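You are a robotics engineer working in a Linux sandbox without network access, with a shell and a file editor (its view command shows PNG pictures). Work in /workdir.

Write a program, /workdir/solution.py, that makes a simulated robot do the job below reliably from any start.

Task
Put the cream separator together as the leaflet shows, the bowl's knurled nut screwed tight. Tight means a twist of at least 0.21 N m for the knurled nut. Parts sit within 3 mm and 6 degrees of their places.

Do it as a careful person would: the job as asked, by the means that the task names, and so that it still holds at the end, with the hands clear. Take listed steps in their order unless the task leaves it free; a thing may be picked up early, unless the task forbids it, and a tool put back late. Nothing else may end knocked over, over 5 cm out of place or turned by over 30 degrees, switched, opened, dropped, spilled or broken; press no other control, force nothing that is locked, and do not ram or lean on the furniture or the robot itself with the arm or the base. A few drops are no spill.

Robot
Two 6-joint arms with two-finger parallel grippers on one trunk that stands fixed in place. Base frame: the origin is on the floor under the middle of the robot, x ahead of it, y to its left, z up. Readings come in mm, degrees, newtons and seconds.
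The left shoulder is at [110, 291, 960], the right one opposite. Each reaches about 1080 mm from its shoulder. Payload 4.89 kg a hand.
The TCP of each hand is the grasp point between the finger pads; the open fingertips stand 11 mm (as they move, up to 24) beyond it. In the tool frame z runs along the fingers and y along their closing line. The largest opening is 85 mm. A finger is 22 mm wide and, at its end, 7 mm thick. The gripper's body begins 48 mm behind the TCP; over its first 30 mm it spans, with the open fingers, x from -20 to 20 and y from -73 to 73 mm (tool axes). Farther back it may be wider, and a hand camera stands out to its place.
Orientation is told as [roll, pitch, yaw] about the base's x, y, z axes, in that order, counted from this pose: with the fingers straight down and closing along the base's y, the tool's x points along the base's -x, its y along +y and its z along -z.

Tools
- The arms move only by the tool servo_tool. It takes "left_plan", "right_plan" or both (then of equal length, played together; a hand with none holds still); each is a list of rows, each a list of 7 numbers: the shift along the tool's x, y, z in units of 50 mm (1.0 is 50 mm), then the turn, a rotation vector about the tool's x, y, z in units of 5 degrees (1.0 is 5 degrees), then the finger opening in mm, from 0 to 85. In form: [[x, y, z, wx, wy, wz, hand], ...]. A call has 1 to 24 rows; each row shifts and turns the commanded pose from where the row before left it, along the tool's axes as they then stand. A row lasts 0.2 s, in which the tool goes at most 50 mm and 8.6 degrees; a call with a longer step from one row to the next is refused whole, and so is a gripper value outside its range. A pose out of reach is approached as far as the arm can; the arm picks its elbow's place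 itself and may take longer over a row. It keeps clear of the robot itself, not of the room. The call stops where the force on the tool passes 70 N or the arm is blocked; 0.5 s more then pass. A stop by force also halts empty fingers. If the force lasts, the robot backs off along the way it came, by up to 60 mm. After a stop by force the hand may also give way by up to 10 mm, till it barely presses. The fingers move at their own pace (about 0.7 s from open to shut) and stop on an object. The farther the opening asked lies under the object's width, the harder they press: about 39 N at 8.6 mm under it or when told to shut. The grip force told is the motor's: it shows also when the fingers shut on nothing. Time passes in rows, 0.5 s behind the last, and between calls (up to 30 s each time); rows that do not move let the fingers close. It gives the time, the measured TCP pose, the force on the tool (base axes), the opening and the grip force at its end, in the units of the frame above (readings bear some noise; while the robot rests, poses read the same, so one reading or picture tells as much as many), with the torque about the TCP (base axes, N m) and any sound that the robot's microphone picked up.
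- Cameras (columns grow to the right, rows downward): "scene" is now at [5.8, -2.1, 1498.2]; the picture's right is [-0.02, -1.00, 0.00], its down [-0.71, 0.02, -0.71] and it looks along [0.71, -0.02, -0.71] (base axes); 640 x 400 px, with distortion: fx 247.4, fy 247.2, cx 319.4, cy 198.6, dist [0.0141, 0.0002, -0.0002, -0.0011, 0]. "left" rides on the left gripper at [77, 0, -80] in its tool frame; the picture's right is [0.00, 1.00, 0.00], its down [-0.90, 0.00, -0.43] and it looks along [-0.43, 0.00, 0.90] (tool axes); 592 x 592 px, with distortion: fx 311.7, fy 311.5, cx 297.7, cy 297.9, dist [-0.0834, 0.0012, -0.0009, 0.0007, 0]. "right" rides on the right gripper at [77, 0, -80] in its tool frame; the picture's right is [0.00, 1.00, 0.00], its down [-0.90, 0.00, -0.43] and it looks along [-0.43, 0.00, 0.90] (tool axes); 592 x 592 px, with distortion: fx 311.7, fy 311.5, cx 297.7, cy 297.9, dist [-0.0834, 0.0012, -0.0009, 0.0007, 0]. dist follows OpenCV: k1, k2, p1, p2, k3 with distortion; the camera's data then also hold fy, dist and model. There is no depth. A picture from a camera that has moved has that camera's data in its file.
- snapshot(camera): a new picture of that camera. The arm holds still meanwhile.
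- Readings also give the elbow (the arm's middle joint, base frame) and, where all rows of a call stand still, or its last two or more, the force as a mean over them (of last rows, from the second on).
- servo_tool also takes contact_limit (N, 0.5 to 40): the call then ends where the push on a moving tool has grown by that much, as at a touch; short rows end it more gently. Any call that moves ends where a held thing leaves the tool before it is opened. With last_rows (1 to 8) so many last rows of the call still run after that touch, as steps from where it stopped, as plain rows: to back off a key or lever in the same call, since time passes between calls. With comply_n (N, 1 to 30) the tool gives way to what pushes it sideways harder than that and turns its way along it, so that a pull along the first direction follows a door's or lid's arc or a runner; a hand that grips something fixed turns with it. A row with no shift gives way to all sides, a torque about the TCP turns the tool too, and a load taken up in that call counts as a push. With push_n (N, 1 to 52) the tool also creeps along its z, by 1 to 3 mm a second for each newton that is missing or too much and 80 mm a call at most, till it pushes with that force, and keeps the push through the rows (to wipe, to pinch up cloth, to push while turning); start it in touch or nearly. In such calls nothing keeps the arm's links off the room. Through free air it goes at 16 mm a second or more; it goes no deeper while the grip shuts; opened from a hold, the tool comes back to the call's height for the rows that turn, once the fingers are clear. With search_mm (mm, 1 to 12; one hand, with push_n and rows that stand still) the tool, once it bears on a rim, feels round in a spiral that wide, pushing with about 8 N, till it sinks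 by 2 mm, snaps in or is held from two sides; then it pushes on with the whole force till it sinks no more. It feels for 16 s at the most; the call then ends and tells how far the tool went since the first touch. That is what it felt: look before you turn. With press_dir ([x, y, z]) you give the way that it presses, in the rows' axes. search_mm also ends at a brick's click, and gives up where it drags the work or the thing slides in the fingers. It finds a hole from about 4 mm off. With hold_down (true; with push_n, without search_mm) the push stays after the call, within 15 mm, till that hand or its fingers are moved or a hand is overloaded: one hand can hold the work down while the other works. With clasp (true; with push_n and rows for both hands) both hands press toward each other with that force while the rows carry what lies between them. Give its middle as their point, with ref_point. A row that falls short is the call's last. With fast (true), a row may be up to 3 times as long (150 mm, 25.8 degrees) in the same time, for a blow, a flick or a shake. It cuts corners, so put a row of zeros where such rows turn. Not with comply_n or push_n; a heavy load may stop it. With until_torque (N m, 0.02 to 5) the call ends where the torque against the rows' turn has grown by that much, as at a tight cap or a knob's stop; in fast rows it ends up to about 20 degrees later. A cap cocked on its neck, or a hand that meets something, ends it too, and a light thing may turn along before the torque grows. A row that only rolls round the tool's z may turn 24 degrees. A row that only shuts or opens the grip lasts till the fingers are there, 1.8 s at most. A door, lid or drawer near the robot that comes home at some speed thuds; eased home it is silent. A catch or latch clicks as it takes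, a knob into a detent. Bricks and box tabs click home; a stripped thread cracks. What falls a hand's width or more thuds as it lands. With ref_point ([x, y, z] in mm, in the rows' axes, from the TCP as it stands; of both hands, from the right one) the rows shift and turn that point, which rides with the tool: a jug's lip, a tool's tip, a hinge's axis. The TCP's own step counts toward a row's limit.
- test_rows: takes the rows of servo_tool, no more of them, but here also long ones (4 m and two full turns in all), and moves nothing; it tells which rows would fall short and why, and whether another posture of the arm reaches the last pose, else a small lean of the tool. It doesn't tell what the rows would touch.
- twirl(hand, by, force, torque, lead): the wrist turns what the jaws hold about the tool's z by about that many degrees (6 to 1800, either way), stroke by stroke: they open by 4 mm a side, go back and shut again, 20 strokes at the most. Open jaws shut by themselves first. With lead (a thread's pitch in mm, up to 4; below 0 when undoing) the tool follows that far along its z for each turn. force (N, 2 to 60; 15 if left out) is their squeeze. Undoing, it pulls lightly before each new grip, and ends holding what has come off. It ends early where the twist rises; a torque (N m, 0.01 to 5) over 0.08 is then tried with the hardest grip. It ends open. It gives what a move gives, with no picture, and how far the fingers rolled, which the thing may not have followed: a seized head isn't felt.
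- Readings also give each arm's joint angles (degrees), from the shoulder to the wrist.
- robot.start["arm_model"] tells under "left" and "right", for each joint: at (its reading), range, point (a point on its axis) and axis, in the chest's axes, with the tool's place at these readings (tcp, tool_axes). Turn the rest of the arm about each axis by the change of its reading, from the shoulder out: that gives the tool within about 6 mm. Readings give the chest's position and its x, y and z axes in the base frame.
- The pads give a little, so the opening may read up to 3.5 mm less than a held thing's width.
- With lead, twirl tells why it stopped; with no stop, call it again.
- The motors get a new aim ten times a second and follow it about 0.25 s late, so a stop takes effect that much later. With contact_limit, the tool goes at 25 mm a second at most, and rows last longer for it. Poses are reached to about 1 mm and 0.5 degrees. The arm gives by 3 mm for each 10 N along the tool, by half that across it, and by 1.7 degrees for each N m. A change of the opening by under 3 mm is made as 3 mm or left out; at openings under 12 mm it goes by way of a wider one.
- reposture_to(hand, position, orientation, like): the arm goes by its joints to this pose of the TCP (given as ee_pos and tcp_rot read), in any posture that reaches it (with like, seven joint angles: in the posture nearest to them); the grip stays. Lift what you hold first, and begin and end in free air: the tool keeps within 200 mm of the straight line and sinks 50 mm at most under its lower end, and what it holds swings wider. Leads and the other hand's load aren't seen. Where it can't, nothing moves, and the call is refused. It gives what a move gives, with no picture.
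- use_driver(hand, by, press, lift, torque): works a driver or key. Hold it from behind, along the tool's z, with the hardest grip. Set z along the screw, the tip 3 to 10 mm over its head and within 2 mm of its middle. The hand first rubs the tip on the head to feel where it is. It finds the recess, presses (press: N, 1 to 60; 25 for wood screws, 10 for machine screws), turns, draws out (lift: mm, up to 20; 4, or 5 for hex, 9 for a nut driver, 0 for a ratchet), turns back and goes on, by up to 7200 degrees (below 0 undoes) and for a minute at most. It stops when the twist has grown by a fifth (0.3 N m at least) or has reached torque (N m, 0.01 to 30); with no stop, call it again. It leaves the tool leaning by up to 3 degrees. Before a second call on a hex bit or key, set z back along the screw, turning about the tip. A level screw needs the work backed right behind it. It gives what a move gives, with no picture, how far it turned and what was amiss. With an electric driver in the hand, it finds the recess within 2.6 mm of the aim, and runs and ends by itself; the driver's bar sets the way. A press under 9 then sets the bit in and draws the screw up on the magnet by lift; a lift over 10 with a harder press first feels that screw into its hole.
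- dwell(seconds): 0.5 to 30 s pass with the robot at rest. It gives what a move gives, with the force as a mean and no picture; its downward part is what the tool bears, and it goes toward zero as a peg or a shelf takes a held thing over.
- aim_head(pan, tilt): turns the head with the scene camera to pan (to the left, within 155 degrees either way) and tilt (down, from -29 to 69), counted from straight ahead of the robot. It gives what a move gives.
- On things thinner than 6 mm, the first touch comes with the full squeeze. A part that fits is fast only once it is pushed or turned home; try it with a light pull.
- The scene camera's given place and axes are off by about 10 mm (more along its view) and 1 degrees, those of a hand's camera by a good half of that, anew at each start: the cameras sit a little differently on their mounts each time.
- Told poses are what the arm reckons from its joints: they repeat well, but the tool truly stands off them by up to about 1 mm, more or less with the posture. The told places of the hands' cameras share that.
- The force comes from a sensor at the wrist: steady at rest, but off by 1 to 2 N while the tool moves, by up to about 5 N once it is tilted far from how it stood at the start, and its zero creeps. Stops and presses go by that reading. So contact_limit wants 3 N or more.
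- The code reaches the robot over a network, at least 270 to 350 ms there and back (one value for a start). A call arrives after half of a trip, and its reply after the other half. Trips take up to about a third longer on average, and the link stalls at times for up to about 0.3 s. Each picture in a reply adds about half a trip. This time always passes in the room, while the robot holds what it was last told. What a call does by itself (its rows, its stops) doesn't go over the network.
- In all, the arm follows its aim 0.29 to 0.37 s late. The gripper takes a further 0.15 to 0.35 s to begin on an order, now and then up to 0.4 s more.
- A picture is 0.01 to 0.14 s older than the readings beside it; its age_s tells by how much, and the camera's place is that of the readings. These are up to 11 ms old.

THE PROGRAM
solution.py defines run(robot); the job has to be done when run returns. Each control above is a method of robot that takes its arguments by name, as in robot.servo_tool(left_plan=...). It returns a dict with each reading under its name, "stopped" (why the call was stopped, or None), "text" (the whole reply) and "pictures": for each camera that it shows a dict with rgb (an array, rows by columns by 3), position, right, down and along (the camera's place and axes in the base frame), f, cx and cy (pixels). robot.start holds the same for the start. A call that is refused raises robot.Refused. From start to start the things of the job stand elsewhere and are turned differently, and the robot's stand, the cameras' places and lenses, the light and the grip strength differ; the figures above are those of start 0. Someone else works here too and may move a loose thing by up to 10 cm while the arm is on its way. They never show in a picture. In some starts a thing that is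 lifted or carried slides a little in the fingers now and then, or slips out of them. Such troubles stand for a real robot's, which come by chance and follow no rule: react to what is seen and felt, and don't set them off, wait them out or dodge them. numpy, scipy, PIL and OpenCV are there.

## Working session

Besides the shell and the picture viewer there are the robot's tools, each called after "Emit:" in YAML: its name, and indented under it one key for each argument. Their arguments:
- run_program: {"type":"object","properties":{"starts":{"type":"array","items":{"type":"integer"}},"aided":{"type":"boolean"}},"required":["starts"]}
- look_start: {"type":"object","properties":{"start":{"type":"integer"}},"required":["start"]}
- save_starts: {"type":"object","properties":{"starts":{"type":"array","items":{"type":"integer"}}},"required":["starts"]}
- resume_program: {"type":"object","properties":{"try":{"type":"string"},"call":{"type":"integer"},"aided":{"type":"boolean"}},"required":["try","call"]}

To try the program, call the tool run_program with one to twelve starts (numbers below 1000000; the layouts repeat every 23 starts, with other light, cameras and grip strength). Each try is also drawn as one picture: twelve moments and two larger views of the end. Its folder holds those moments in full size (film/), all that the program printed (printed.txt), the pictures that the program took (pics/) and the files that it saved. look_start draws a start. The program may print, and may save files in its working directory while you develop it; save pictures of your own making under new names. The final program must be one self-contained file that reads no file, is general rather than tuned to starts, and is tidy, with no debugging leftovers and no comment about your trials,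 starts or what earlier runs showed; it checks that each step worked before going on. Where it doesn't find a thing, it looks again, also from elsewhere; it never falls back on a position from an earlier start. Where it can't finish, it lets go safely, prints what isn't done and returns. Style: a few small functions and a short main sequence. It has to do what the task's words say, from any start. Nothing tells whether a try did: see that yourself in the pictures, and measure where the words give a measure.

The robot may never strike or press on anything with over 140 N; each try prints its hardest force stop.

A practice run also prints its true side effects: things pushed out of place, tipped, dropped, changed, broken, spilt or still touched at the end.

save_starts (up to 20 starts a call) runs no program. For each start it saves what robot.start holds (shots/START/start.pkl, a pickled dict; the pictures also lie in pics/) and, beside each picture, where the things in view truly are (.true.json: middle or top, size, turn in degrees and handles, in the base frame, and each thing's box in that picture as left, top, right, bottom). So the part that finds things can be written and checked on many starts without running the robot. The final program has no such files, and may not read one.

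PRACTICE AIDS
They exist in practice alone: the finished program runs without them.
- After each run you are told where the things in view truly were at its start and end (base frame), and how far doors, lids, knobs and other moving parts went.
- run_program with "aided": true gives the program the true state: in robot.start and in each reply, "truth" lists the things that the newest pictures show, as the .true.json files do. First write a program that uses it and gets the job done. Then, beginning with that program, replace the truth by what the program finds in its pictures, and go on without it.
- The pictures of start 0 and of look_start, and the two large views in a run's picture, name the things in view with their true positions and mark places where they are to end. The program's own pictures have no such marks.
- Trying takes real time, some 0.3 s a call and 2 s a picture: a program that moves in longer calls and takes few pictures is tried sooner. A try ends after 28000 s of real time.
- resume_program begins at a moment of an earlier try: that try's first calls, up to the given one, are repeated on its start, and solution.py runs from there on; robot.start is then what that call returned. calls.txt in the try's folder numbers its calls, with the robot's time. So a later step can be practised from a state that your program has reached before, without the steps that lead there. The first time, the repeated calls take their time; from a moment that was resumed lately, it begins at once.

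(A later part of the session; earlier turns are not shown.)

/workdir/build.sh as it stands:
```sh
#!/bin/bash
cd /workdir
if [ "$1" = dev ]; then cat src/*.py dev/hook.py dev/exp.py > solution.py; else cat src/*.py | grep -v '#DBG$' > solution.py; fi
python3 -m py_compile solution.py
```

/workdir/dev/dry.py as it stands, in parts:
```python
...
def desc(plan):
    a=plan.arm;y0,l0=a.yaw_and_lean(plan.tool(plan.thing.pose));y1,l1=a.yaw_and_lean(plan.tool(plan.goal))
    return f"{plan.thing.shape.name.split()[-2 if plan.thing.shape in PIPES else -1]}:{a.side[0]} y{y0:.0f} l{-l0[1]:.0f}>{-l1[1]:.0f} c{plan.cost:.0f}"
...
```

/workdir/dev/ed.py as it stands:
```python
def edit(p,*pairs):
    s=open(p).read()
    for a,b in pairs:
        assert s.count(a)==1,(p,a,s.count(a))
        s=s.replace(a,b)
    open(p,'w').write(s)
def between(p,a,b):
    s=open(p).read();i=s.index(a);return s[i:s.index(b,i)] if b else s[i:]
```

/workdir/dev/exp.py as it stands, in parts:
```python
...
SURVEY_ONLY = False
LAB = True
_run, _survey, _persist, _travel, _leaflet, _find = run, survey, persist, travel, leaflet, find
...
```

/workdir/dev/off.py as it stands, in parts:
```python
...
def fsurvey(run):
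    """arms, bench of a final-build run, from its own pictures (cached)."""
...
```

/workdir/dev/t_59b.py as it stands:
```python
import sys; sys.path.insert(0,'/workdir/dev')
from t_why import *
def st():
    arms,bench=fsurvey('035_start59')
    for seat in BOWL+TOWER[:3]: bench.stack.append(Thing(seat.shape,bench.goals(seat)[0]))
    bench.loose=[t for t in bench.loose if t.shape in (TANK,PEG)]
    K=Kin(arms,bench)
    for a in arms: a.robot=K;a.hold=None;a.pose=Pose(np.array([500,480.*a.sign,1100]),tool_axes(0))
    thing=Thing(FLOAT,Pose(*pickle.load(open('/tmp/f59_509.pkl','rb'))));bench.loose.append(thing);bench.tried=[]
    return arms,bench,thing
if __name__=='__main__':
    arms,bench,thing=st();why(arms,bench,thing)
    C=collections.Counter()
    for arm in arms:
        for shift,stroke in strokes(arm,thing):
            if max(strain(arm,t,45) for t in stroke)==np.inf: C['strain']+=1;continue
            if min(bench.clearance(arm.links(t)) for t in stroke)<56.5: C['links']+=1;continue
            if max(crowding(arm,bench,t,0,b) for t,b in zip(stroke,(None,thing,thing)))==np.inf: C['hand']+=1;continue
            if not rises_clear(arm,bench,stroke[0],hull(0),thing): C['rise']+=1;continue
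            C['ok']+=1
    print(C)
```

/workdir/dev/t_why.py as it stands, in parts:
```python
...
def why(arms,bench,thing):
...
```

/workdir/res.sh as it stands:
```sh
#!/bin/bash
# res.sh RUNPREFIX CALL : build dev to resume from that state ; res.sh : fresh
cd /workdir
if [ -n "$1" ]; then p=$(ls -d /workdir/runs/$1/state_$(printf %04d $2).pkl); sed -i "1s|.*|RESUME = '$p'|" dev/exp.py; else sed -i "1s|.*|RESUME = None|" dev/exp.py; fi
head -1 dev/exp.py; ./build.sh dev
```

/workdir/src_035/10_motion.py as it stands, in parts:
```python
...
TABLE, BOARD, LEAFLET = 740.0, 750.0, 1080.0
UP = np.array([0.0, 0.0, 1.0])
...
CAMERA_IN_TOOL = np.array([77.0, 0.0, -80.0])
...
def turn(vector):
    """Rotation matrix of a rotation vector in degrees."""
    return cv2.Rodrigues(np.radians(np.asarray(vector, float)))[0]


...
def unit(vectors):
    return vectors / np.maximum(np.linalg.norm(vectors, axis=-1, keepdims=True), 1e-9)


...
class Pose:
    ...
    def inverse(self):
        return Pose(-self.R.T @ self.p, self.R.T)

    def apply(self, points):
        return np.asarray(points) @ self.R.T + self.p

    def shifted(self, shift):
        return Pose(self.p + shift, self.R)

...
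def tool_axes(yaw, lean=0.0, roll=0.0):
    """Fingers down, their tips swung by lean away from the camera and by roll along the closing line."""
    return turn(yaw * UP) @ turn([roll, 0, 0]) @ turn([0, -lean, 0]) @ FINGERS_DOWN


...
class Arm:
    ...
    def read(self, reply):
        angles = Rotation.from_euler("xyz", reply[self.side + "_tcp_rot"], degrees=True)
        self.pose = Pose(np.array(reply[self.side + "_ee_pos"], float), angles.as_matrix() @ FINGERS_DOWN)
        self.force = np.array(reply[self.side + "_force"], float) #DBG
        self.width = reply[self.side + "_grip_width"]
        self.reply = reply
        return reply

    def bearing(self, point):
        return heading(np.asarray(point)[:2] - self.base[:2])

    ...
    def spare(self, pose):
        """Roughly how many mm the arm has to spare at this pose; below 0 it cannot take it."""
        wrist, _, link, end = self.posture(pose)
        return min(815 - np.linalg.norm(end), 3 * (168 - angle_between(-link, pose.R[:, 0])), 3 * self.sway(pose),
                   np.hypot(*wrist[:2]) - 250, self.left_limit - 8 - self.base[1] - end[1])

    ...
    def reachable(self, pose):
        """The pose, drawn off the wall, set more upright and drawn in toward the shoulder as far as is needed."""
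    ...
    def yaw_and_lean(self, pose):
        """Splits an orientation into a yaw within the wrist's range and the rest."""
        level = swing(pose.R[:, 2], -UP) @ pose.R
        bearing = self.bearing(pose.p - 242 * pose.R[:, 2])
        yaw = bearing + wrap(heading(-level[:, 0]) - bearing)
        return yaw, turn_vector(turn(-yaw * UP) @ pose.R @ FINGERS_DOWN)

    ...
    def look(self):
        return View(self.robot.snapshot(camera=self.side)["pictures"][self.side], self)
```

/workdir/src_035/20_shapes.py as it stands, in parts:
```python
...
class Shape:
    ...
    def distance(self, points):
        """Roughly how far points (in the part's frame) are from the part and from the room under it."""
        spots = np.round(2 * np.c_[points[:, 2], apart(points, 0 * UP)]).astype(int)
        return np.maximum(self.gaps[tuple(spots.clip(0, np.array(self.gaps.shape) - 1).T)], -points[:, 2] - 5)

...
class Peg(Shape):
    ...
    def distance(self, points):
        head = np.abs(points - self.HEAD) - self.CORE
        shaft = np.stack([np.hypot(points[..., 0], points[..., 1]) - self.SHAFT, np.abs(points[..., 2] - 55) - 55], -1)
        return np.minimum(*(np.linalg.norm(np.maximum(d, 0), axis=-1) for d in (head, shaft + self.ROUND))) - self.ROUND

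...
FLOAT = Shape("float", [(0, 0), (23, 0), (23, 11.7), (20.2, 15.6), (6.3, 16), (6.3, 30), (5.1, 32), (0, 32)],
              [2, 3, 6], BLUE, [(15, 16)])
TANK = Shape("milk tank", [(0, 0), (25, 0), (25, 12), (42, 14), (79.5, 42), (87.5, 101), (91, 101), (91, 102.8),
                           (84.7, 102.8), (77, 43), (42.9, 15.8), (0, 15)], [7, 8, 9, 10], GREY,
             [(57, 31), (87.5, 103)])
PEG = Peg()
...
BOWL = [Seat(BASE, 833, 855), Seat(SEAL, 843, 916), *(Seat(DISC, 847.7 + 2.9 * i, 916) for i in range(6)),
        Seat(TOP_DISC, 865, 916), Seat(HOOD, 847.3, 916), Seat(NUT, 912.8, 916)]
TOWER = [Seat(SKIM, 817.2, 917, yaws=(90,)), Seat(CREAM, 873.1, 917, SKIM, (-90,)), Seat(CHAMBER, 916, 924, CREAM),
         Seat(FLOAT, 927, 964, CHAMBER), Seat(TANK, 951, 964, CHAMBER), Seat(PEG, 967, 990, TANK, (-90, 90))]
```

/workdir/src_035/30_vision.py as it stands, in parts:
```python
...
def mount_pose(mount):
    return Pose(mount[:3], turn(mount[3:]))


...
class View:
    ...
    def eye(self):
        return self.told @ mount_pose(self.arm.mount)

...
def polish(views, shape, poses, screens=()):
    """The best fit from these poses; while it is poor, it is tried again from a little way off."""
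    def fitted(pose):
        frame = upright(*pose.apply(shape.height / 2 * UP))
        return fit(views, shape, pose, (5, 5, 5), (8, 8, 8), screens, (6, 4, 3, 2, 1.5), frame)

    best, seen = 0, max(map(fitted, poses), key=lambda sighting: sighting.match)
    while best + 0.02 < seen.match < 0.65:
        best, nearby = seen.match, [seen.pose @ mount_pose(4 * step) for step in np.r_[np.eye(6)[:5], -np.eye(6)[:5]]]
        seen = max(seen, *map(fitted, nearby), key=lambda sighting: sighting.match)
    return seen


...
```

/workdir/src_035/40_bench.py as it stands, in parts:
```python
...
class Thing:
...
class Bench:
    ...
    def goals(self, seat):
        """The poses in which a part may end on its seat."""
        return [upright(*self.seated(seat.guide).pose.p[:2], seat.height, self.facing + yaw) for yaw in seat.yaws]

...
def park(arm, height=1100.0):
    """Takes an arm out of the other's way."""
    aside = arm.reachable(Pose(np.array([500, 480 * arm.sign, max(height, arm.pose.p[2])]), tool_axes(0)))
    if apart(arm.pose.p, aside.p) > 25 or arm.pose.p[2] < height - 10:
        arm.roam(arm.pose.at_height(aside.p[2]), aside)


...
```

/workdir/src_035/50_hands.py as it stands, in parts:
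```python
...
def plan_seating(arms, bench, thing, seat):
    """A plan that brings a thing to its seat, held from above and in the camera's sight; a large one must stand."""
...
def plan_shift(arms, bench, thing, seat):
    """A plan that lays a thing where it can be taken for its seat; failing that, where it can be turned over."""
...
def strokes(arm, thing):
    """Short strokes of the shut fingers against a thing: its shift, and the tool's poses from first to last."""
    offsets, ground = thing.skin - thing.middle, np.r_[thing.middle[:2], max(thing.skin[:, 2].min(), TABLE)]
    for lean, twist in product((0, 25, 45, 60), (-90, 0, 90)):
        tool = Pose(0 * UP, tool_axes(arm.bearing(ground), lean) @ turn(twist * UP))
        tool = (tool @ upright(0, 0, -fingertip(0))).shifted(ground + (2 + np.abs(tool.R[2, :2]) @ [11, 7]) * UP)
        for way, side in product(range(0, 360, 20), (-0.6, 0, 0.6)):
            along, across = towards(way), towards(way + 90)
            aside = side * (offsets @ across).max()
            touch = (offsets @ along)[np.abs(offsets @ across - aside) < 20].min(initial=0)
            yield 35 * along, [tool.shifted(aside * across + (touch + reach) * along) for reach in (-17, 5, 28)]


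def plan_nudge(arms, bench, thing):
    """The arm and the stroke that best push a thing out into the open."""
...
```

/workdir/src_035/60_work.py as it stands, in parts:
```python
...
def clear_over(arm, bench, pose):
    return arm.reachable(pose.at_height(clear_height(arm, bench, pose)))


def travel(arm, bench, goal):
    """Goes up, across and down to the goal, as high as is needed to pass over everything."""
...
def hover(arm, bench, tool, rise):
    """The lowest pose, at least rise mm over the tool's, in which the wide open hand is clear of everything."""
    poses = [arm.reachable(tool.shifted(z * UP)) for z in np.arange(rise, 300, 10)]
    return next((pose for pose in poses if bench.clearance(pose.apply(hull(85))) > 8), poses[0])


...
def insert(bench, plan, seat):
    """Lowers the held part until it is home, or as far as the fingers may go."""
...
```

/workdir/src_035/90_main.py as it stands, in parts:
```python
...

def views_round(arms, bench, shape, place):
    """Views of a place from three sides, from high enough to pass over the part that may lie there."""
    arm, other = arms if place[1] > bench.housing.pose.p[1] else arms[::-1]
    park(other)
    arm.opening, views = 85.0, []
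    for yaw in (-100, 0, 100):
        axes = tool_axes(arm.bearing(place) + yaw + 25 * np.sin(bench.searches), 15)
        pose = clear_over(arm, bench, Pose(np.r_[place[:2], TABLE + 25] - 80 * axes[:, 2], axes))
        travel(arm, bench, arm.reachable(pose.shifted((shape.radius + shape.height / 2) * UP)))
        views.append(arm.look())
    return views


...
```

```bash
cd /workdir && cat > /tmp/e2.py <<'EOF'
import sys; sys.path.insert(0,'/workdir/dev')
from ed import edit
edit('/workdir/src/50_hands.py',
('''    for lean, twist in product((0, 25, 45, 60), (-90, 0, 90)):
        tool = Pose(0 * UP, tool_axes(arm.bearing(ground), lean) @ turn(twist * UP))
''','''    leanings = [(0, 0), (0, 60), *product((0, -45, 45, -90, 90), (25, 45))]
    for (yaw, lean), twist in product(leanings, (-90, 0, 90)):
        tool = Pose(0 * UP, tool_axes(arm.bearing(ground) + yaw, lean) @ turn(twist * UP))
'''))
edit('/workdir/src/30_vision.py',
('''    best, seen = 0, max(map(fitted, poses), key=lambda sighting: sighting.match)
    while best + 0.02 < seen.match < 0.65:
        best, nearby = seen.match, [seen.pose @ mount_pose(4 * step) for step in np.r_[np.eye(6)[:5], -np.eye(6)[:5]]]
        seen = max(seen, *map(fitted, nearby), key=lambda sighting: sighting.match)
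    return seen
''','''    def merit(sighting):
        sunk = TABLE - 3 - sighting.pose.apply(shape.skin)[:, 2].min()
        return sighting.match - 0.04 * max(sunk, 0)

    best, seen = 0, max(map(fitted, poses), key=merit)
    while best + 0.02 < merit(seen) < 0.65:
        best, nearby = merit(seen), [seen.pose @ mount_pose(4 * step) for step in np.r_[np.eye(6)[:5], -np.eye(6)[:5]]]
        seen = max(seen, *map(fitted, nearby), key=merit)
    return seen
'''),
('''    """The best fit from these poses; while it is poor, it is tried again from a little way off."""''',
 '''    """The best fit above the table from these poses; while it is poor, it is tried again from a little way off."""'''))
edit('/workdir/src/90_main.py',
('''def views_round(arms, bench, shape, place):
    """Views of a place from three sides, from high enough to pass over the part that may lie there."""
    arm, other = arms if place[1] > bench.housing.pose.p[1] else arms[::-1]
    park(other)
    arm.opening, views = 85.0, []
    for yaw in (-100, 0, 100):
        axes = tool_axes(arm.bearing(place) + yaw + 25 * np.sin(bench.searches), 15)
        pose = clear_over(arm, bench, Pose(np.r_[place[:2], TABLE + 25] - 80 * axes[:, 2], axes))
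        travel(arm, bench, arm.reachable(pose.shifted((shape.radius + shape.height / 2) * UP)))
        views.append(arm.look())
    return views
''','''def vantage(arm, bench, shape, place, yaw):
    """A pose over the part that may lie at a place, turned by about yaw; if it can be, with the tower not between."""
    ground, poses = np.r_[place[:2], TABLE + 25], []
    for other in (yaw, yaw - 25, yaw + 25, yaw - 50, yaw + 50):
        axes = tool_axes(arm.bearing(place) + np.clip(other, -150, 150), 15)
        pose = clear_over(arm, bench, Pose(ground - 80 * axes[:, 2], axes))
        pose = arm.reachable(pose.shifted((shape.radius + shape.height / 2) * UP))
        sight = np.linspace(ground + 30 * UP, pose.apply(CAMERA_IN_TOOL), 20)
        gap = min(thing.shape.distance(thing.pose.inverse().apply(sight)).min() for thing in bench.stack)
        poses.append((min(gap, 20), pose))
    return max(poses, key=lambda pair: pair[0])[1]


def views_round(arms, bench, shape, place):
    """Views of a place from three sides."""
    arm, other = arms if place[1] > bench.housing.pose.p[1] else arms[::-1]
    park(other)
    arm.opening, views = 85.0, []
    for yaw in (-100, 0, 100):
        travel(arm, bench, vantage(arm, bench, shape, place, yaw + 25 * np.sin(bench.searches)))
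        views.append(arm.look())
    return views
'''))
EOF
python3 /tmp/e2.py && cat > dev/t_59c.py <<'EOF'
import sys; sys.path.insert(0,'/workdir/dev')
from t_59b import *
arms,bench,thing=st()
for arm in arms:
  for yaw in (-100,0,100):
    p=vantage(arm,bench,FLOAT,thing.middle,yaw);eye=p.apply(CAMERA_IN_TOOL);s=np.linspace(thing.middle,eye,30)
    print(arm.side,yaw,p.p.round(),round(arm.yaw_and_lean(p)[0]-arm.bearing(thing.middle)),eye.round(),'gap',min(t.shape.distance(t.pose.inverse().apply(s)).min() for t in bench.stack),'spare',round(arm.spare(p)))
for k in range(5):
    t0=time.time();why(arms,bench,thing);plan=plan_seating(arms,bench,thing,TOWER[3]) or plan_shift(arms,bench,thing,TOWER[3])
    if plan: print('plan',desc(plan),Thing(FLOAT,plan.goal).middle,Thing(FLOAT,plan.goal).tilt);break
    arm,s=plan_nudge(arms,bench,thing)
    if not arm: print('no nudge');break
    print('nudge',arm.side,arm.yaw_and_lean(s[0]),s[0].p.round(),s[-1].p.round(),round(time.time()-t0))
    K=arm.robot;K.check=True;arm.opening=0.;travel(arm,bench,hover(arm,bench,s[0],50));print('  gap',round(K.gap),'spare',round(K.worst));K.check=False;K.gap=K.worst=99;park(arm)
    thing.pose=thing.pose.shifted(28*unit(s[-1].p-s[0].p))
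EOF
export OMP_NUM_THREADS=1 OPENBLAS_NUM_THREADS=1; (time python3 dev/t_59c.py) 2>&1 & python3 dev/t_59.py | grep -v strays; wait
```

```text
left -100 [ 837.   98. 1030.] -100 [ 890.  177. 1087.] gap 25.0 spare 6
left 0 [ 849.   82. 1035.] -25 [ 786.  153. 1093.] gap 25.0 spare 64
left 100 [ 821.   63. 1035.] 100 [ 798.  -29. 1093.] gap 23.68914794921875 spare 8
right -100 [ 729.   -4. 1035.] -150 [ 775.   79. 1093.] gap 9.189148902893066 spare 10
right 0 [ 851.   49. 1035.] 25 [ 798.  -30. 1093.] gap 23.68914794921875 spare 7
right 100 [ 786.   -2. 1035.] 100 [ 848.  -73. 1093.] gap 25.0 spare 7
float [862.16  65.99 754.23] 133 hd 101 housing [750.  49.] {'strain': 1113, 'links': 75, 'housing': 64} ok 0 []
nudge left (np.float64(-23.813073991386815), array([-25.,  -0.,   0.])) [848. 105. 767.] [882.  76. 767.] 32
  gap 30 spare 29
float [883.61  47.99 754.23] 133 hd 101 housing [750.  49.] {'strain': 1126, 'links': 74, 'housing': 9, 'skim milk spout': 4, 'cream spout': 1, 'rise': 1} ok 37 [('r', 10, np.float64(46.0), (np.float64(99.75666866873128), array([  0.98, -26.68,  -0.  ]))), ('r', 10, np.float64(46.0), (np.float64(-80.24333133126873), array([-0.98, 26.68,  0.  ])))]
plan float:l y94 l-44>60 c71 [ 800.   -200.    796.25] 29.999999999999996

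real	0m37.417s
user	0m35.824s
sys	0m0.098s
(474, 476, 478) 1 [860.45  65.43 756.93] 134 [-0.19  0.69 -0.7 ] 0.41 0.49 1.01 low 742.1 5
(497, 499, 501) 0 [861.72  66.79 754.66] 133 [-0.11  0.73 -0.68] 0.38 0.56 1.0 low 740.1 5
(509, 511, 514) 1 [862.16  65.99 754.23] 133 [-0.14  0.71 -0.69] 0.55 0.63 1.0 low 739.6 6
(522, 524, 526) 0 [861.45  66.73 754.72] 133 [-0.12  0.72 -0.68] 0.4 0.57 1.01 low 740.1 5
(582, 584, 586) 1 [861.56  65.91 754.13] 133 [-0.2   0.71 -0.68] 0.42 0.78 0.99 low 739.6 6
(648, 650, 652) 1 [861.82  66.3  753.25] 132 [-0.11  0.74 -0.67] 0.5 0.9 1.0 low 738.7 7
(744, 746, 748) 1 [861.7   66.33 753.44] 133 [-0.12  0.73 -0.68] 0.51 0.89 1.01 low 738.8 7
```

```bash
cd /workdir && cat > dev/mkstate59.py <<'EOF'
exec(open('/workdir/dev/off.py').read())
run='035_start59';call=421
arms,bench=fsurvey(run)
for seat in BOWL+TOWER[:3]: bench.stack.append(Thing(seat.shape,bench.goals(seat)[0]))
bench.loose=[t for t in bench.loose if t.shape in (PEG,TANK)];bench.shaken=True
bench.last_seen[FLOAT]=np.array([815.,45,990])
for a in arms: a.opening=85.0
class P(pickle.Pickler):
    def persistent_id(s,o):
        if o is FakeRobot: return ('robot',)
        if isinstance(o,Shape): return ('shape',o.name)
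        if isinstance(o,type) and globals().get(o.__name__) is o and o.__module__==Pose.__module__: return ('class',o.__name__)
with open(f'/workdir/runs/{run}/state_{call:04d}.pkl','wb') as f: P(f).dump((arms,bench,20))
print([(t.shape.name,t.middle) for t in bench.loose])
EOF
python3 dev/mkstate59.py; sed -i 's/^LAB = True/LAB = False/' dev/exp.py; ./res.sh 035_start59 421
```

```text
[('milk tank', array([ 904.66, -457.36,  791.4 ])), ('tap peg', array([975.39, 189.19, 746.68]))]
RESUME = '/workdir/runs/035_start59/state_0421.pkl'
```

Emit:
resume_program:
  try: "035_start59"
  call: 421
  aided: true

```text
start 59: the program ran to its end; ended at 2015 s after 275 calls; force stops 0; side effects: none; picture: runs/036_start59/film.png
truly, at the start (base frame, mm): bowl base middle [693.0, 525.0, 781.0], turned -24.0 degrees; rubber seal middle [815.0, 285.0, 766.0], turned -84.0 degrees; cone disc middle [654.0, 184.0, 771.0], turned -84.0 degrees; cone disc middle [646.0, 268.0, 771.0], turned -84.0 degrees; cone disc middle [638.0, 353.0, 771.0], turned -84.0 degrees; cone disc middle [739.0, 192.0, 771.0], turned -84.0 degrees; cone disc middle [731.0, 276.0, 771.0], turned -84.0 degrees; cone disc middle [723.0, 361.0, 771.0], turned -84.0 degrees; necked top disc middle [824.0, 200.0, 778.0], turned -84.0 degrees; bowl hood middle [831.0, 500.0, 768.0], turned 134.0 degrees; skim milk spout middle [675.0, -186.0, 777.0], turned 82.0 degrees; cream spout middle [925.0, -106.0, 765.0], turned 17.0 degrees; float chamber middle [663.0, -412.0, 763.0], turned -41.0 degrees; float middle [917.0, 47.0, 756.0], turned -106.0 degrees; milk tank middle [904.0, -456.0, 791.0], turned -60.0 degrees; tap peg middle [975.0, 190.0, 747.0], turned -145.0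 degrees
truly, at the end (base frame, mm): skim milk spout middle [750.0, 89.0, 854.0], turned -90.0 degrees; cream spout middle [750.0, 9.0, 898.0], turned -90.0 degrees; float chamber middle [750.0, 49.0, 939.0], turned -39.0 degrees; milk tank middle [750.0, 50.0, 1002.0], turned -29.0 degrees; tap peg middle [750.0, 50.0, 1027.0], turned 89.0 degrees
Mishap: the fingers met something on the way to the float
Mishap: the float did not come up
Mishap: the float did not come up
Mishap: the fingers met something on the way to the float
The separator is put together.
```

```bash
cd /workdir && ls -la --time-style=full-iso runs/036_start59/log.txt runs/036_start59/state* runs/036_start59/solution.py | cut -c30-; grep -v "^  #" runs/036_start59/log.txt | cut -c1-190 | head -90
```

```text
601 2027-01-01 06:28:00.088294740 +0000 runs/036_start59/log.txt
760 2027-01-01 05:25:07.215922833 +0000 runs/036_start59/solution.py
736 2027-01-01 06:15:51.126960616 +0000 runs/036_start59/state_0450.pkl
907 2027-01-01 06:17:18.546964304 +0000 runs/036_start59/state_0485.pkl
189 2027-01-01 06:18:24.619130162 +0000 runs/036_start59/state_0508.pkl
300 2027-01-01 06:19:28.198969772 +0000 runs/036_start59/state_0530.pkl
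286 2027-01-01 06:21:12.334974164 +0000 runs/036_start59/state_0560.pkl
459 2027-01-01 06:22:14.266976777 +0000 runs/036_start59/state_0578.pkl
729 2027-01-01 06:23:04.566978898 +0000 runs/036_start59/state_0591.pkl
892 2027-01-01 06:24:25.798476728 +0000 runs/036_start59/state_0614.pkl
170 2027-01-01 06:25:21.822984687 +0000 runs/036_start59/state_0636.pkl
963 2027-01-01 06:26:29.831461513 +0000 runs/036_start59/state_0663.pkl
032 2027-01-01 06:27:56.578991215 +0000 runs/036_start59/state_0695.pkl
MODE tower
  strays []
  strays [([871.0, 55.0, 756.0], 40)]
  strays [([861.0, 61.0, 767.0], 77)]
located float [862.12  67.3  754.91] 133 [863.9   55.64 765.73] 0.5 0.86 1.0
FOUND float [([862.1, 67.3, 754.9], 133)] cpu 10
TRUE [([862.0, 65.0, 754.0], 132, 134.0)]
=== found state at call 450
sits float chamber [ 0.35 -0.24  0.17] [-0.08  0.   -0.  ] 0.94 1.0 1.0
plan float left 133 98.62619059701576 [ 0.13 52.52  0.  ] -> -10.0 [ -0. -60.  -0.] [ 794.61 -199.05  761.04] 20 cost 75 12.8
MISHAP the fingers met something on the way to the float
  strays [([860.0, 59.0, 767.0], 74)]
located float [860.74  65.45 756.46] 131 [861.17  53.36 766.92] 0.47 0.84 0.99
FOUND float [([860.7, 65.5, 756.5], 131)] cpu 8
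TRUE [([861.0, 63.0, 754.0], 131, 139.0)]
=== found state at call 485
sits float chamber [-0.   -0.01  0.07] [-0.04  0.04 -0.  ] 0.92 1.0 1.0
plan float left 131 92.1699478721037 [-0.39 50.84 -0.  ] -> -10.000000000000014 [ -0. -60.  -0.] [ 794.61 -199.05  760.58] 20 cost 89 12.8
MISHAP the float did not come up
  strays [([868.0, 47.0, 766.0], 67)]
located float [867.52  51.98 756.27] 131 [866.68  39.96 766.8 ] 0.5 0.86 1.01
FOUND float [([867.5, 52.0, 756.3], 131)] cpu 8
TRUE [([868.0, 50.0, 754.0], 131, 134.0)]
=== found state at call 508
sits float chamber [-0.66  0.01 -0.24] [-0.06  0.02  0.  ] 0.93 1.0 1.0
plan float left 131 -93.42094315126742 [  1.26 -41.14   0.  ] -> -170.0 [ 0. 60. -0.] [ 792.12 -201.39  759.5 ] 30 cost 82 12.8
MISHAP the float did not come up
  strays [([868.0, 35.0, 766.0], 67)]
located float [866.93  40.39 754.16] 134 [865.73  28.9  765.22] 0.52 0.9 1.0
FOUND float [([866.9, 40.4, 754.2], 134)] cpu 8
TRUE [([867.0, 39.0, 754.0], 131, 131.0)]
=== found state at call 530
sits float chamber [-0.21 -0.51 -0.15] [-0.06  0.03 -0.  ] 0.94 1.0 1.0
plan float right 134 -137.93211282392738 [-31.69  23.86   0.  ] -> 132.06788717607265 [-31.69  23.86   0.  ] [ 868.5  -158.79  766.81] 134 cost 216 46.0
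  strays [([877.0, -170.0, 761.0], 55)]
located float [ 882.84 -166.47  752.82] 135 [ 872.87 -171.89  764.1 ] 0.64 0.87 1.0
FOUND float [([882.8, -166.5, 752.8], 135)] cpu 11
TRUE [([882.0, -167.0, 754.0], 132, 5.0)]
=== found state at call 560
plan float right 135 24.45928675920579 [4.25 4.98 0.  ] -> 24.45928675920579 [4.25 4.98 0.  ] [ 750.03 -285.42  767.16] 135 cost 141 46.0
  strays [([754.0, -281.0, 762.0], 54)]
located float [ 759.47 -278.42  752.71] 134 [ 749.18 -283.59  763.81] 0.65 0.83 0.99
FOUND float [([759.5, -278.4, 752.7], 134)] cpu 10
TRUE [([759.0, -279.0, 754.0], 131, 8.0)]
=== found state at call 578
plan float right 134 26.18367024324977 [ 0.91 43.97 -0.  ] -> 4.999999999999976 [  0. -60.  -0.] [ 672.03 -440.7   782.4 ] 30 cost 53 46.0
MISHAP the fingers met something on the way to the float
  strays [([755.0, -281.0, 762.0], 54)]
located float [ 759.68 -278.33  752.37] 134 [ 749.31 -283.24  763.53] 0.6 0.87 1.0
FOUND float [([759.7, -278.3, 752.4], 134)] cpu 10
TRUE [([759.0, -279.0, 754.0], 131, 8.0)]
=== found state at call 591
sits float chamber [0.18 0.04 0.  ] [-0.08 -0.03  0.01] 0.94 1.0 1.0
plan float right 134 -151.2400179647032 [  5.5  -34.35   0.  ] -> 39.99999999999999 [-0. 70.  0.] [ 686.13 -434.86  759.4 ] 30 cost 62 46.0
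  stock float [ 688.68 -432.73  756.  ] 0.78
FOUND float [([688.7, -432.7, 756.0], 0)] cpu 2
TRUE [([689.0, -433.0, 756.0], 0, 61.0)]
=== found state at call 614
plan float right 0 5.995204332975845e-15 [0. 0. 0.] -> 29.49205655137593 [ 0.  0. -0.] [750.1   48.64 927.  ] 0 cost 0 12.8
spot float [ 688.92 -432.53  740.  ] [0.24 0.21 0.  ] 0.76 1.0 1.0
hold float [-0.37  0.19 -0.24] [-0.03  1.42 -0.12] 0.72 0.75 0.59
hold float [ 0.13 -0.05 -0.34] [-0.13  0.1   0.  ] 0.75 0.75 0.58
  guide float chamber [-0.07 -0.17  0.  ] 0.91 0.7
put float [750.28  49.22 926.72] over seat -0.3 short -4 [ 0.4 -0.2  0.7]
sits float [ 0.38  0.79 -1.01] [ 0.72 -0.65 -0.01] 0.81 1.0 0.78
=== build_up float state at call 636
plan milk tank right 0 -9.999999999999996 [13. -0. -0.] -> 19.492056551375924 [13.  0.  0.] [750.1   48.64 951.  ] 0 cost 1 7.5
spot milk tank [ 904.2  -456.37  740.  ] [-0.05  0.27  0.  ] 0.92 1.0 0.92
hold milk tank [ 2.97 -0.94 -0.13] [ 0.19  1.04 -4.44] 0.85 1.0 0.48
hold milk tank [-0.12 -0.17 -0.05] [-0.08  0.    0.07] 0.81 1.0 0.48
  guide float chamber [-0.05 -0.34 -0.  ] 0.89 0.13
put milk tank [750.56  49.17 951.05] over seat 0.1 short -4 [ 0.4  0.1 -2.1]
sits milk tank [0.68 0.78 0.42] [-0.09  0.13 -0.34] 0.86 1.0 0.92
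  pipe skim milk spout 89.5 by 0.5 0.65
  pipe cream spout -90.5 by 0.6 0.84
=== build_up milk tank state at call 663
plan tap peg left 89 124.62231453992153 [ 0. 35. -0.] -> -0.5079664493495031 [  0.   -54.41  -0.  ] [750.78  49.42 967.  ] 0 cost 23 37.4
spot tap peg [1008.39  140.92  746.06] [-0.15  0.17 -0.  ] 0.97 0.87 1.0
hold tap peg [ 0.16  0.14 -0.34] [0.15 0.15 0.15] 0.98 0.69 0.92
hold tap peg [-0.2  -0.28  0.07] [-0.09  0.22 -0.02] 0.97 0.79 0.92
  guide milk tank [-0.13  0.13  0.  ] 0.73 0.95
put tap peg [749.44  50.17 967.28] over seat 0.3 short -4 [ 1.2 -3.4  0.9]
sits tap peg [-0.21  0.62 -0.05] [ 0.17 -0.07  0.75] 0.73 0.74 1.0
sits tap peg [-0.58  0.54  0.2 ] [ 0.06 -0.21 -0.63] 0.65 0.78 1.0
  pipe skim milk spout 90.0 by -0.1 0.9
  pipe cream spout -90.0 by -0.1 0.81
=== build_up tap peg state at call 695
```

```bash
cd /workdir && cp solution_035.py solution.py && cmp solution_035.py solution.py && python3 -m py_compile solution.py && wc solution.py && grep -n "open(\|pickle\|np.load\|imwrite\|truth" solution.py | head; cat build.sh; diff -r src_035 src | head -150
```

```text
  2091  13044 103768 solution.py
#!/bin/bash
cd /workdir
if [ "$1" = dev ]; then cat src/*.py dev/hook.py dev/exp.py > solution.py; else cat src/*.py | grep -v '#DBG$' > solution.py; fi
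python3 -m py_compile solution.py
diff -r src_035/30_vision.py src/30_vision.py
321c321
<     """The best fit from these poses; while it is poor, it is tried again from a little way off."""
---
>     """The best fit above the table from these poses; while it is poor, it is tried again from a little way off."""
326,329c326,333
<     best, seen = 0, max(map(fitted, poses), key=lambda sighting: sighting.match)
<     while best + 0.02 < seen.match < 0.65:
<         best, nearby = seen.match, [seen.pose @ mount_pose(4 * step) for step in np.r_[np.eye(6)[:5], -np.eye(6)[:5]]]
<         seen = max(seen, *map(fitted, nearby), key=lambda sighting: sighting.match)
---
>     def merit(sighting):
>         sunk = TABLE - 3 - sighting.pose.apply(shape.skin)[:, 2].min()
>         return sighting.match - 0.04 * max(sunk, 0)
> 
>     best, seen = 0, max(map(fitted, poses), key=merit)
>     while best + 0.02 < merit(seen) < 0.65:
>         best, nearby = merit(seen), [seen.pose @ mount_pose(4 * step) for step in np.r_[np.eye(6)[:5], -np.eye(6)[:5]]]
>         seen = max(seen, *map(fitted, nearby), key=merit)
diff -r src_035/50_hands.py src/50_hands.py
314,315c314,316
<     for lean, twist in product((0, 25, 45, 60), (-90, 0, 90)):
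<         tool = Pose(0 * UP, tool_axes(arm.bearing(ground), lean) @ turn(twist * UP))
---
>     leanings = [(0, 0), (0, 60), *product((0, -45, 45, -90, 90), (25, 45))]
>     for (yaw, lean), twist in product(leanings, (-90, 0, 90)):
>         tool = Pose(0 * UP, tool_axes(arm.bearing(ground) + yaw, lean) @ turn(twist * UP))
diff -r src_035/90_main.py src/90_main.py
4a5,17
> def vantage(arm, bench, shape, place, yaw):
>     """A pose over the part that may lie at a place, turned by about yaw; if it can be, with the tower not between."""
>     ground, poses = np.r_[place[:2], TABLE + 25], []
>     for other in (yaw, yaw - 25, yaw + 25, yaw - 50, yaw + 50):
>         axes = tool_axes(arm.bearing(place) + np.clip(other, -150, 150), 15)
>         pose = clear_over(arm, bench, Pose(ground - 80 * axes[:, 2], axes))
>         pose = arm.reachable(pose.shifted((shape.radius + shape.height / 2) * UP))
>         sight = np.linspace(ground + 30 * UP, pose.apply(CAMERA_IN_TOOL), 20)
>         gap = min(thing.shape.distance(thing.pose.inverse().apply(sight)).min() for thing in bench.stack)
>         poses.append((min(gap, 20), pose))
>     return max(poses, key=lambda pair: pair[0])[1]
> 
> 
6c19
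<     """Views of a place from three sides, from high enough to pass over the part that may lie there."""
---
>     """Views of a place from three sides."""
11,13c24
<         axes = tool_axes(arm.bearing(place) + yaw + 25 * np.sin(bench.searches), 15)
<         pose = clear_over(arm, bench, Pose(np.r_[place[:2], TABLE + 25] - 80 * axes[:, 2], axes))
<         travel(arm, bench, arm.reachable(pose.shifted((shape.radius + shape.height / 2) * UP)))
---
>         travel(arm, bench, vantage(arm, bench, shape, place, yaw + 25 * np.sin(bench.searches)))
```

```bash
cd /workdir && python3 dev/lint.py 2>&1 | tail -20; echo ---; grep -n -i -E "#|trial|debug|DBG|earlier|start [0-9]|aided" solution.py | head -60; echo ---; grep -n "^import\|^from" solution.py; echo ---; grep -n "print(" solution.py; echo ---; sed -n '/^def run/,$p' solution.py; cmp solution.py solution_035.py && echo same
```

```text
unused globals {'AllRound', 'run'}
unused methods set() unused attrs set()
long [] lines 2107
big [('hunt', 24), ('survey', 24), ('screw_nut', 25), ('__init__', 23)]
---
23:# ---------------------------------------------------------------- geometry
98:# ---------------------------------------------------------------- arms
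239:# ---------------------------------------------------------------- the parts
399:# ---------------------------------------------------------------- seeing
772:# ---------------------------------------------------------------- what stands where
930:        for earlier in TOWER[:TOWER.index(seat)]:
931:            if not self.seated(earlier.shape):
932:                later.stack = later.stack + [Thing(earlier.shape, later.goals(earlier)[0])]
933:                later.loose = [thing for thing in later.loose if thing.shape is not earlier.shape]
1087:# ---------------------------------------------------------------- the first look round
1167:# ---------------------------------------------------------------- planning a move
1509:# ---------------------------------------------------------------- moving a part
1809:# ---------------------------------------------------------------- the nut
1871:# ---------------------------------------------------------------- finding what is missing
1939:# ---------------------------------------------------------------- the job
2035:    for earlier in TOWER[:TOWER.index(seat)]:
2036:        if not bench.seated(earlier.shape):
2037:            persist(build_up, arms, bench, earlier)
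---
2:from contextlib import suppress
3:from copy import copy
4:from dataclasses import dataclass, replace
5:from itertools import product
7:import cv2
8:import numpy as np
9:from scipy import ndimage
10:from scipy.optimize import least_squares
11:from scipy.spatial.transform import Rotation
---
2058:            print("Mishap:", trouble)
2087:        print("The separator is put together.")
2089:        print(f"Stopped, as {trouble}. Not done:", ", ".join(name for name, *_ in steps))
---
def run(robot):
    arms, steps = [Arm(robot, side) for side in ("left", "right")], leaflet()
    try:
        bench = survey(arms)
        while steps:
            _, step, *details = steps[0]
            persist(step, arms, bench, *details)
            steps.pop(0)
        print("The separator is put together.")
    except (Trouble, robot.Refused) as trouble:
        print(f"Stopped, as {trouble}. Not done:", ", ".join(name for name, *_ in steps))
    for arm in arms:
        let_go(arm)
same
```

```bash
cd /workdir && ls -d */ | head -40; ls -d tries/035* runs/035* 2>/dev/null; for d in $(find . -maxdepth 2 -type d -name '035_start*' | sort); do echo "== $d"; cat $d/printed.txt | head -30; done
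```

```text
__pycache__/
dev/
pics/
runs/
shots/
src/
src_021/
src_022/
src_025/
src_026/
src_027/
src_030/
src_033/
src_035/
start0/
runs/035_start55
runs/035_start56
runs/035_start57
runs/035_start58
runs/035_start59
runs/035_start60
runs/035_start61
runs/035_start62
runs/035_start63
runs/035_start64
== ./runs/035_start55
Mishap: the float chamber did not come up
The separator is put together.
== ./runs/035_start56
Mishap: the hand lost its load or did not get through
Mishap: the hand lost its load or did not get through
The separator is put together.
== ./runs/035_start57
The separator is put together.
== ./runs/035_start58
The separator is put together.
== ./runs/035_start59
Mishap: the hand lost its load or did not get through
Mishap: the hand lost its load or did not get through
Mishap: the hand lost its load or did not get through
Mishap: the hand lost its load or did not get through
Mishap: the float is not to be found
Mishap: there is no way to take the float
Mishap: the float is not to be found
Mishap: there is no way to take the float
Mishap: there is no way to take the float
Mishap: there is no way to take the float
Mishap: there is no way to take the float
Mishap: there is no way to take the float
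Mishap: the float is not to be found
Mishap: there is no way to take the float
Mishap: there is no way to take the float
Mishap: the float is not to be found
Mishap: the float is not to be found
Mishap: the float is not to be found
Mishap: the float is not to be found
Stopped, as trying again did not help. Not done: fit the float, fit the milk tank, fit the tap peg
== ./runs/035_start60
Mishap: the float does not sit right
Mishap: the float chamber does not sit right
Mishap: the cream spout does not sit right
The separator is put together.
== ./runs/035_start61
The separator is put together.
== ./runs/035_start62
The separator is put together.
== ./runs/035_start63
Mishap: the fingers met something on the way to the tap peg
Mishap: the cream spout does not sit right
The separator is put together.
== ./runs/035_start64
Mishap: the bowl base did not come up
The separator is put together.
```

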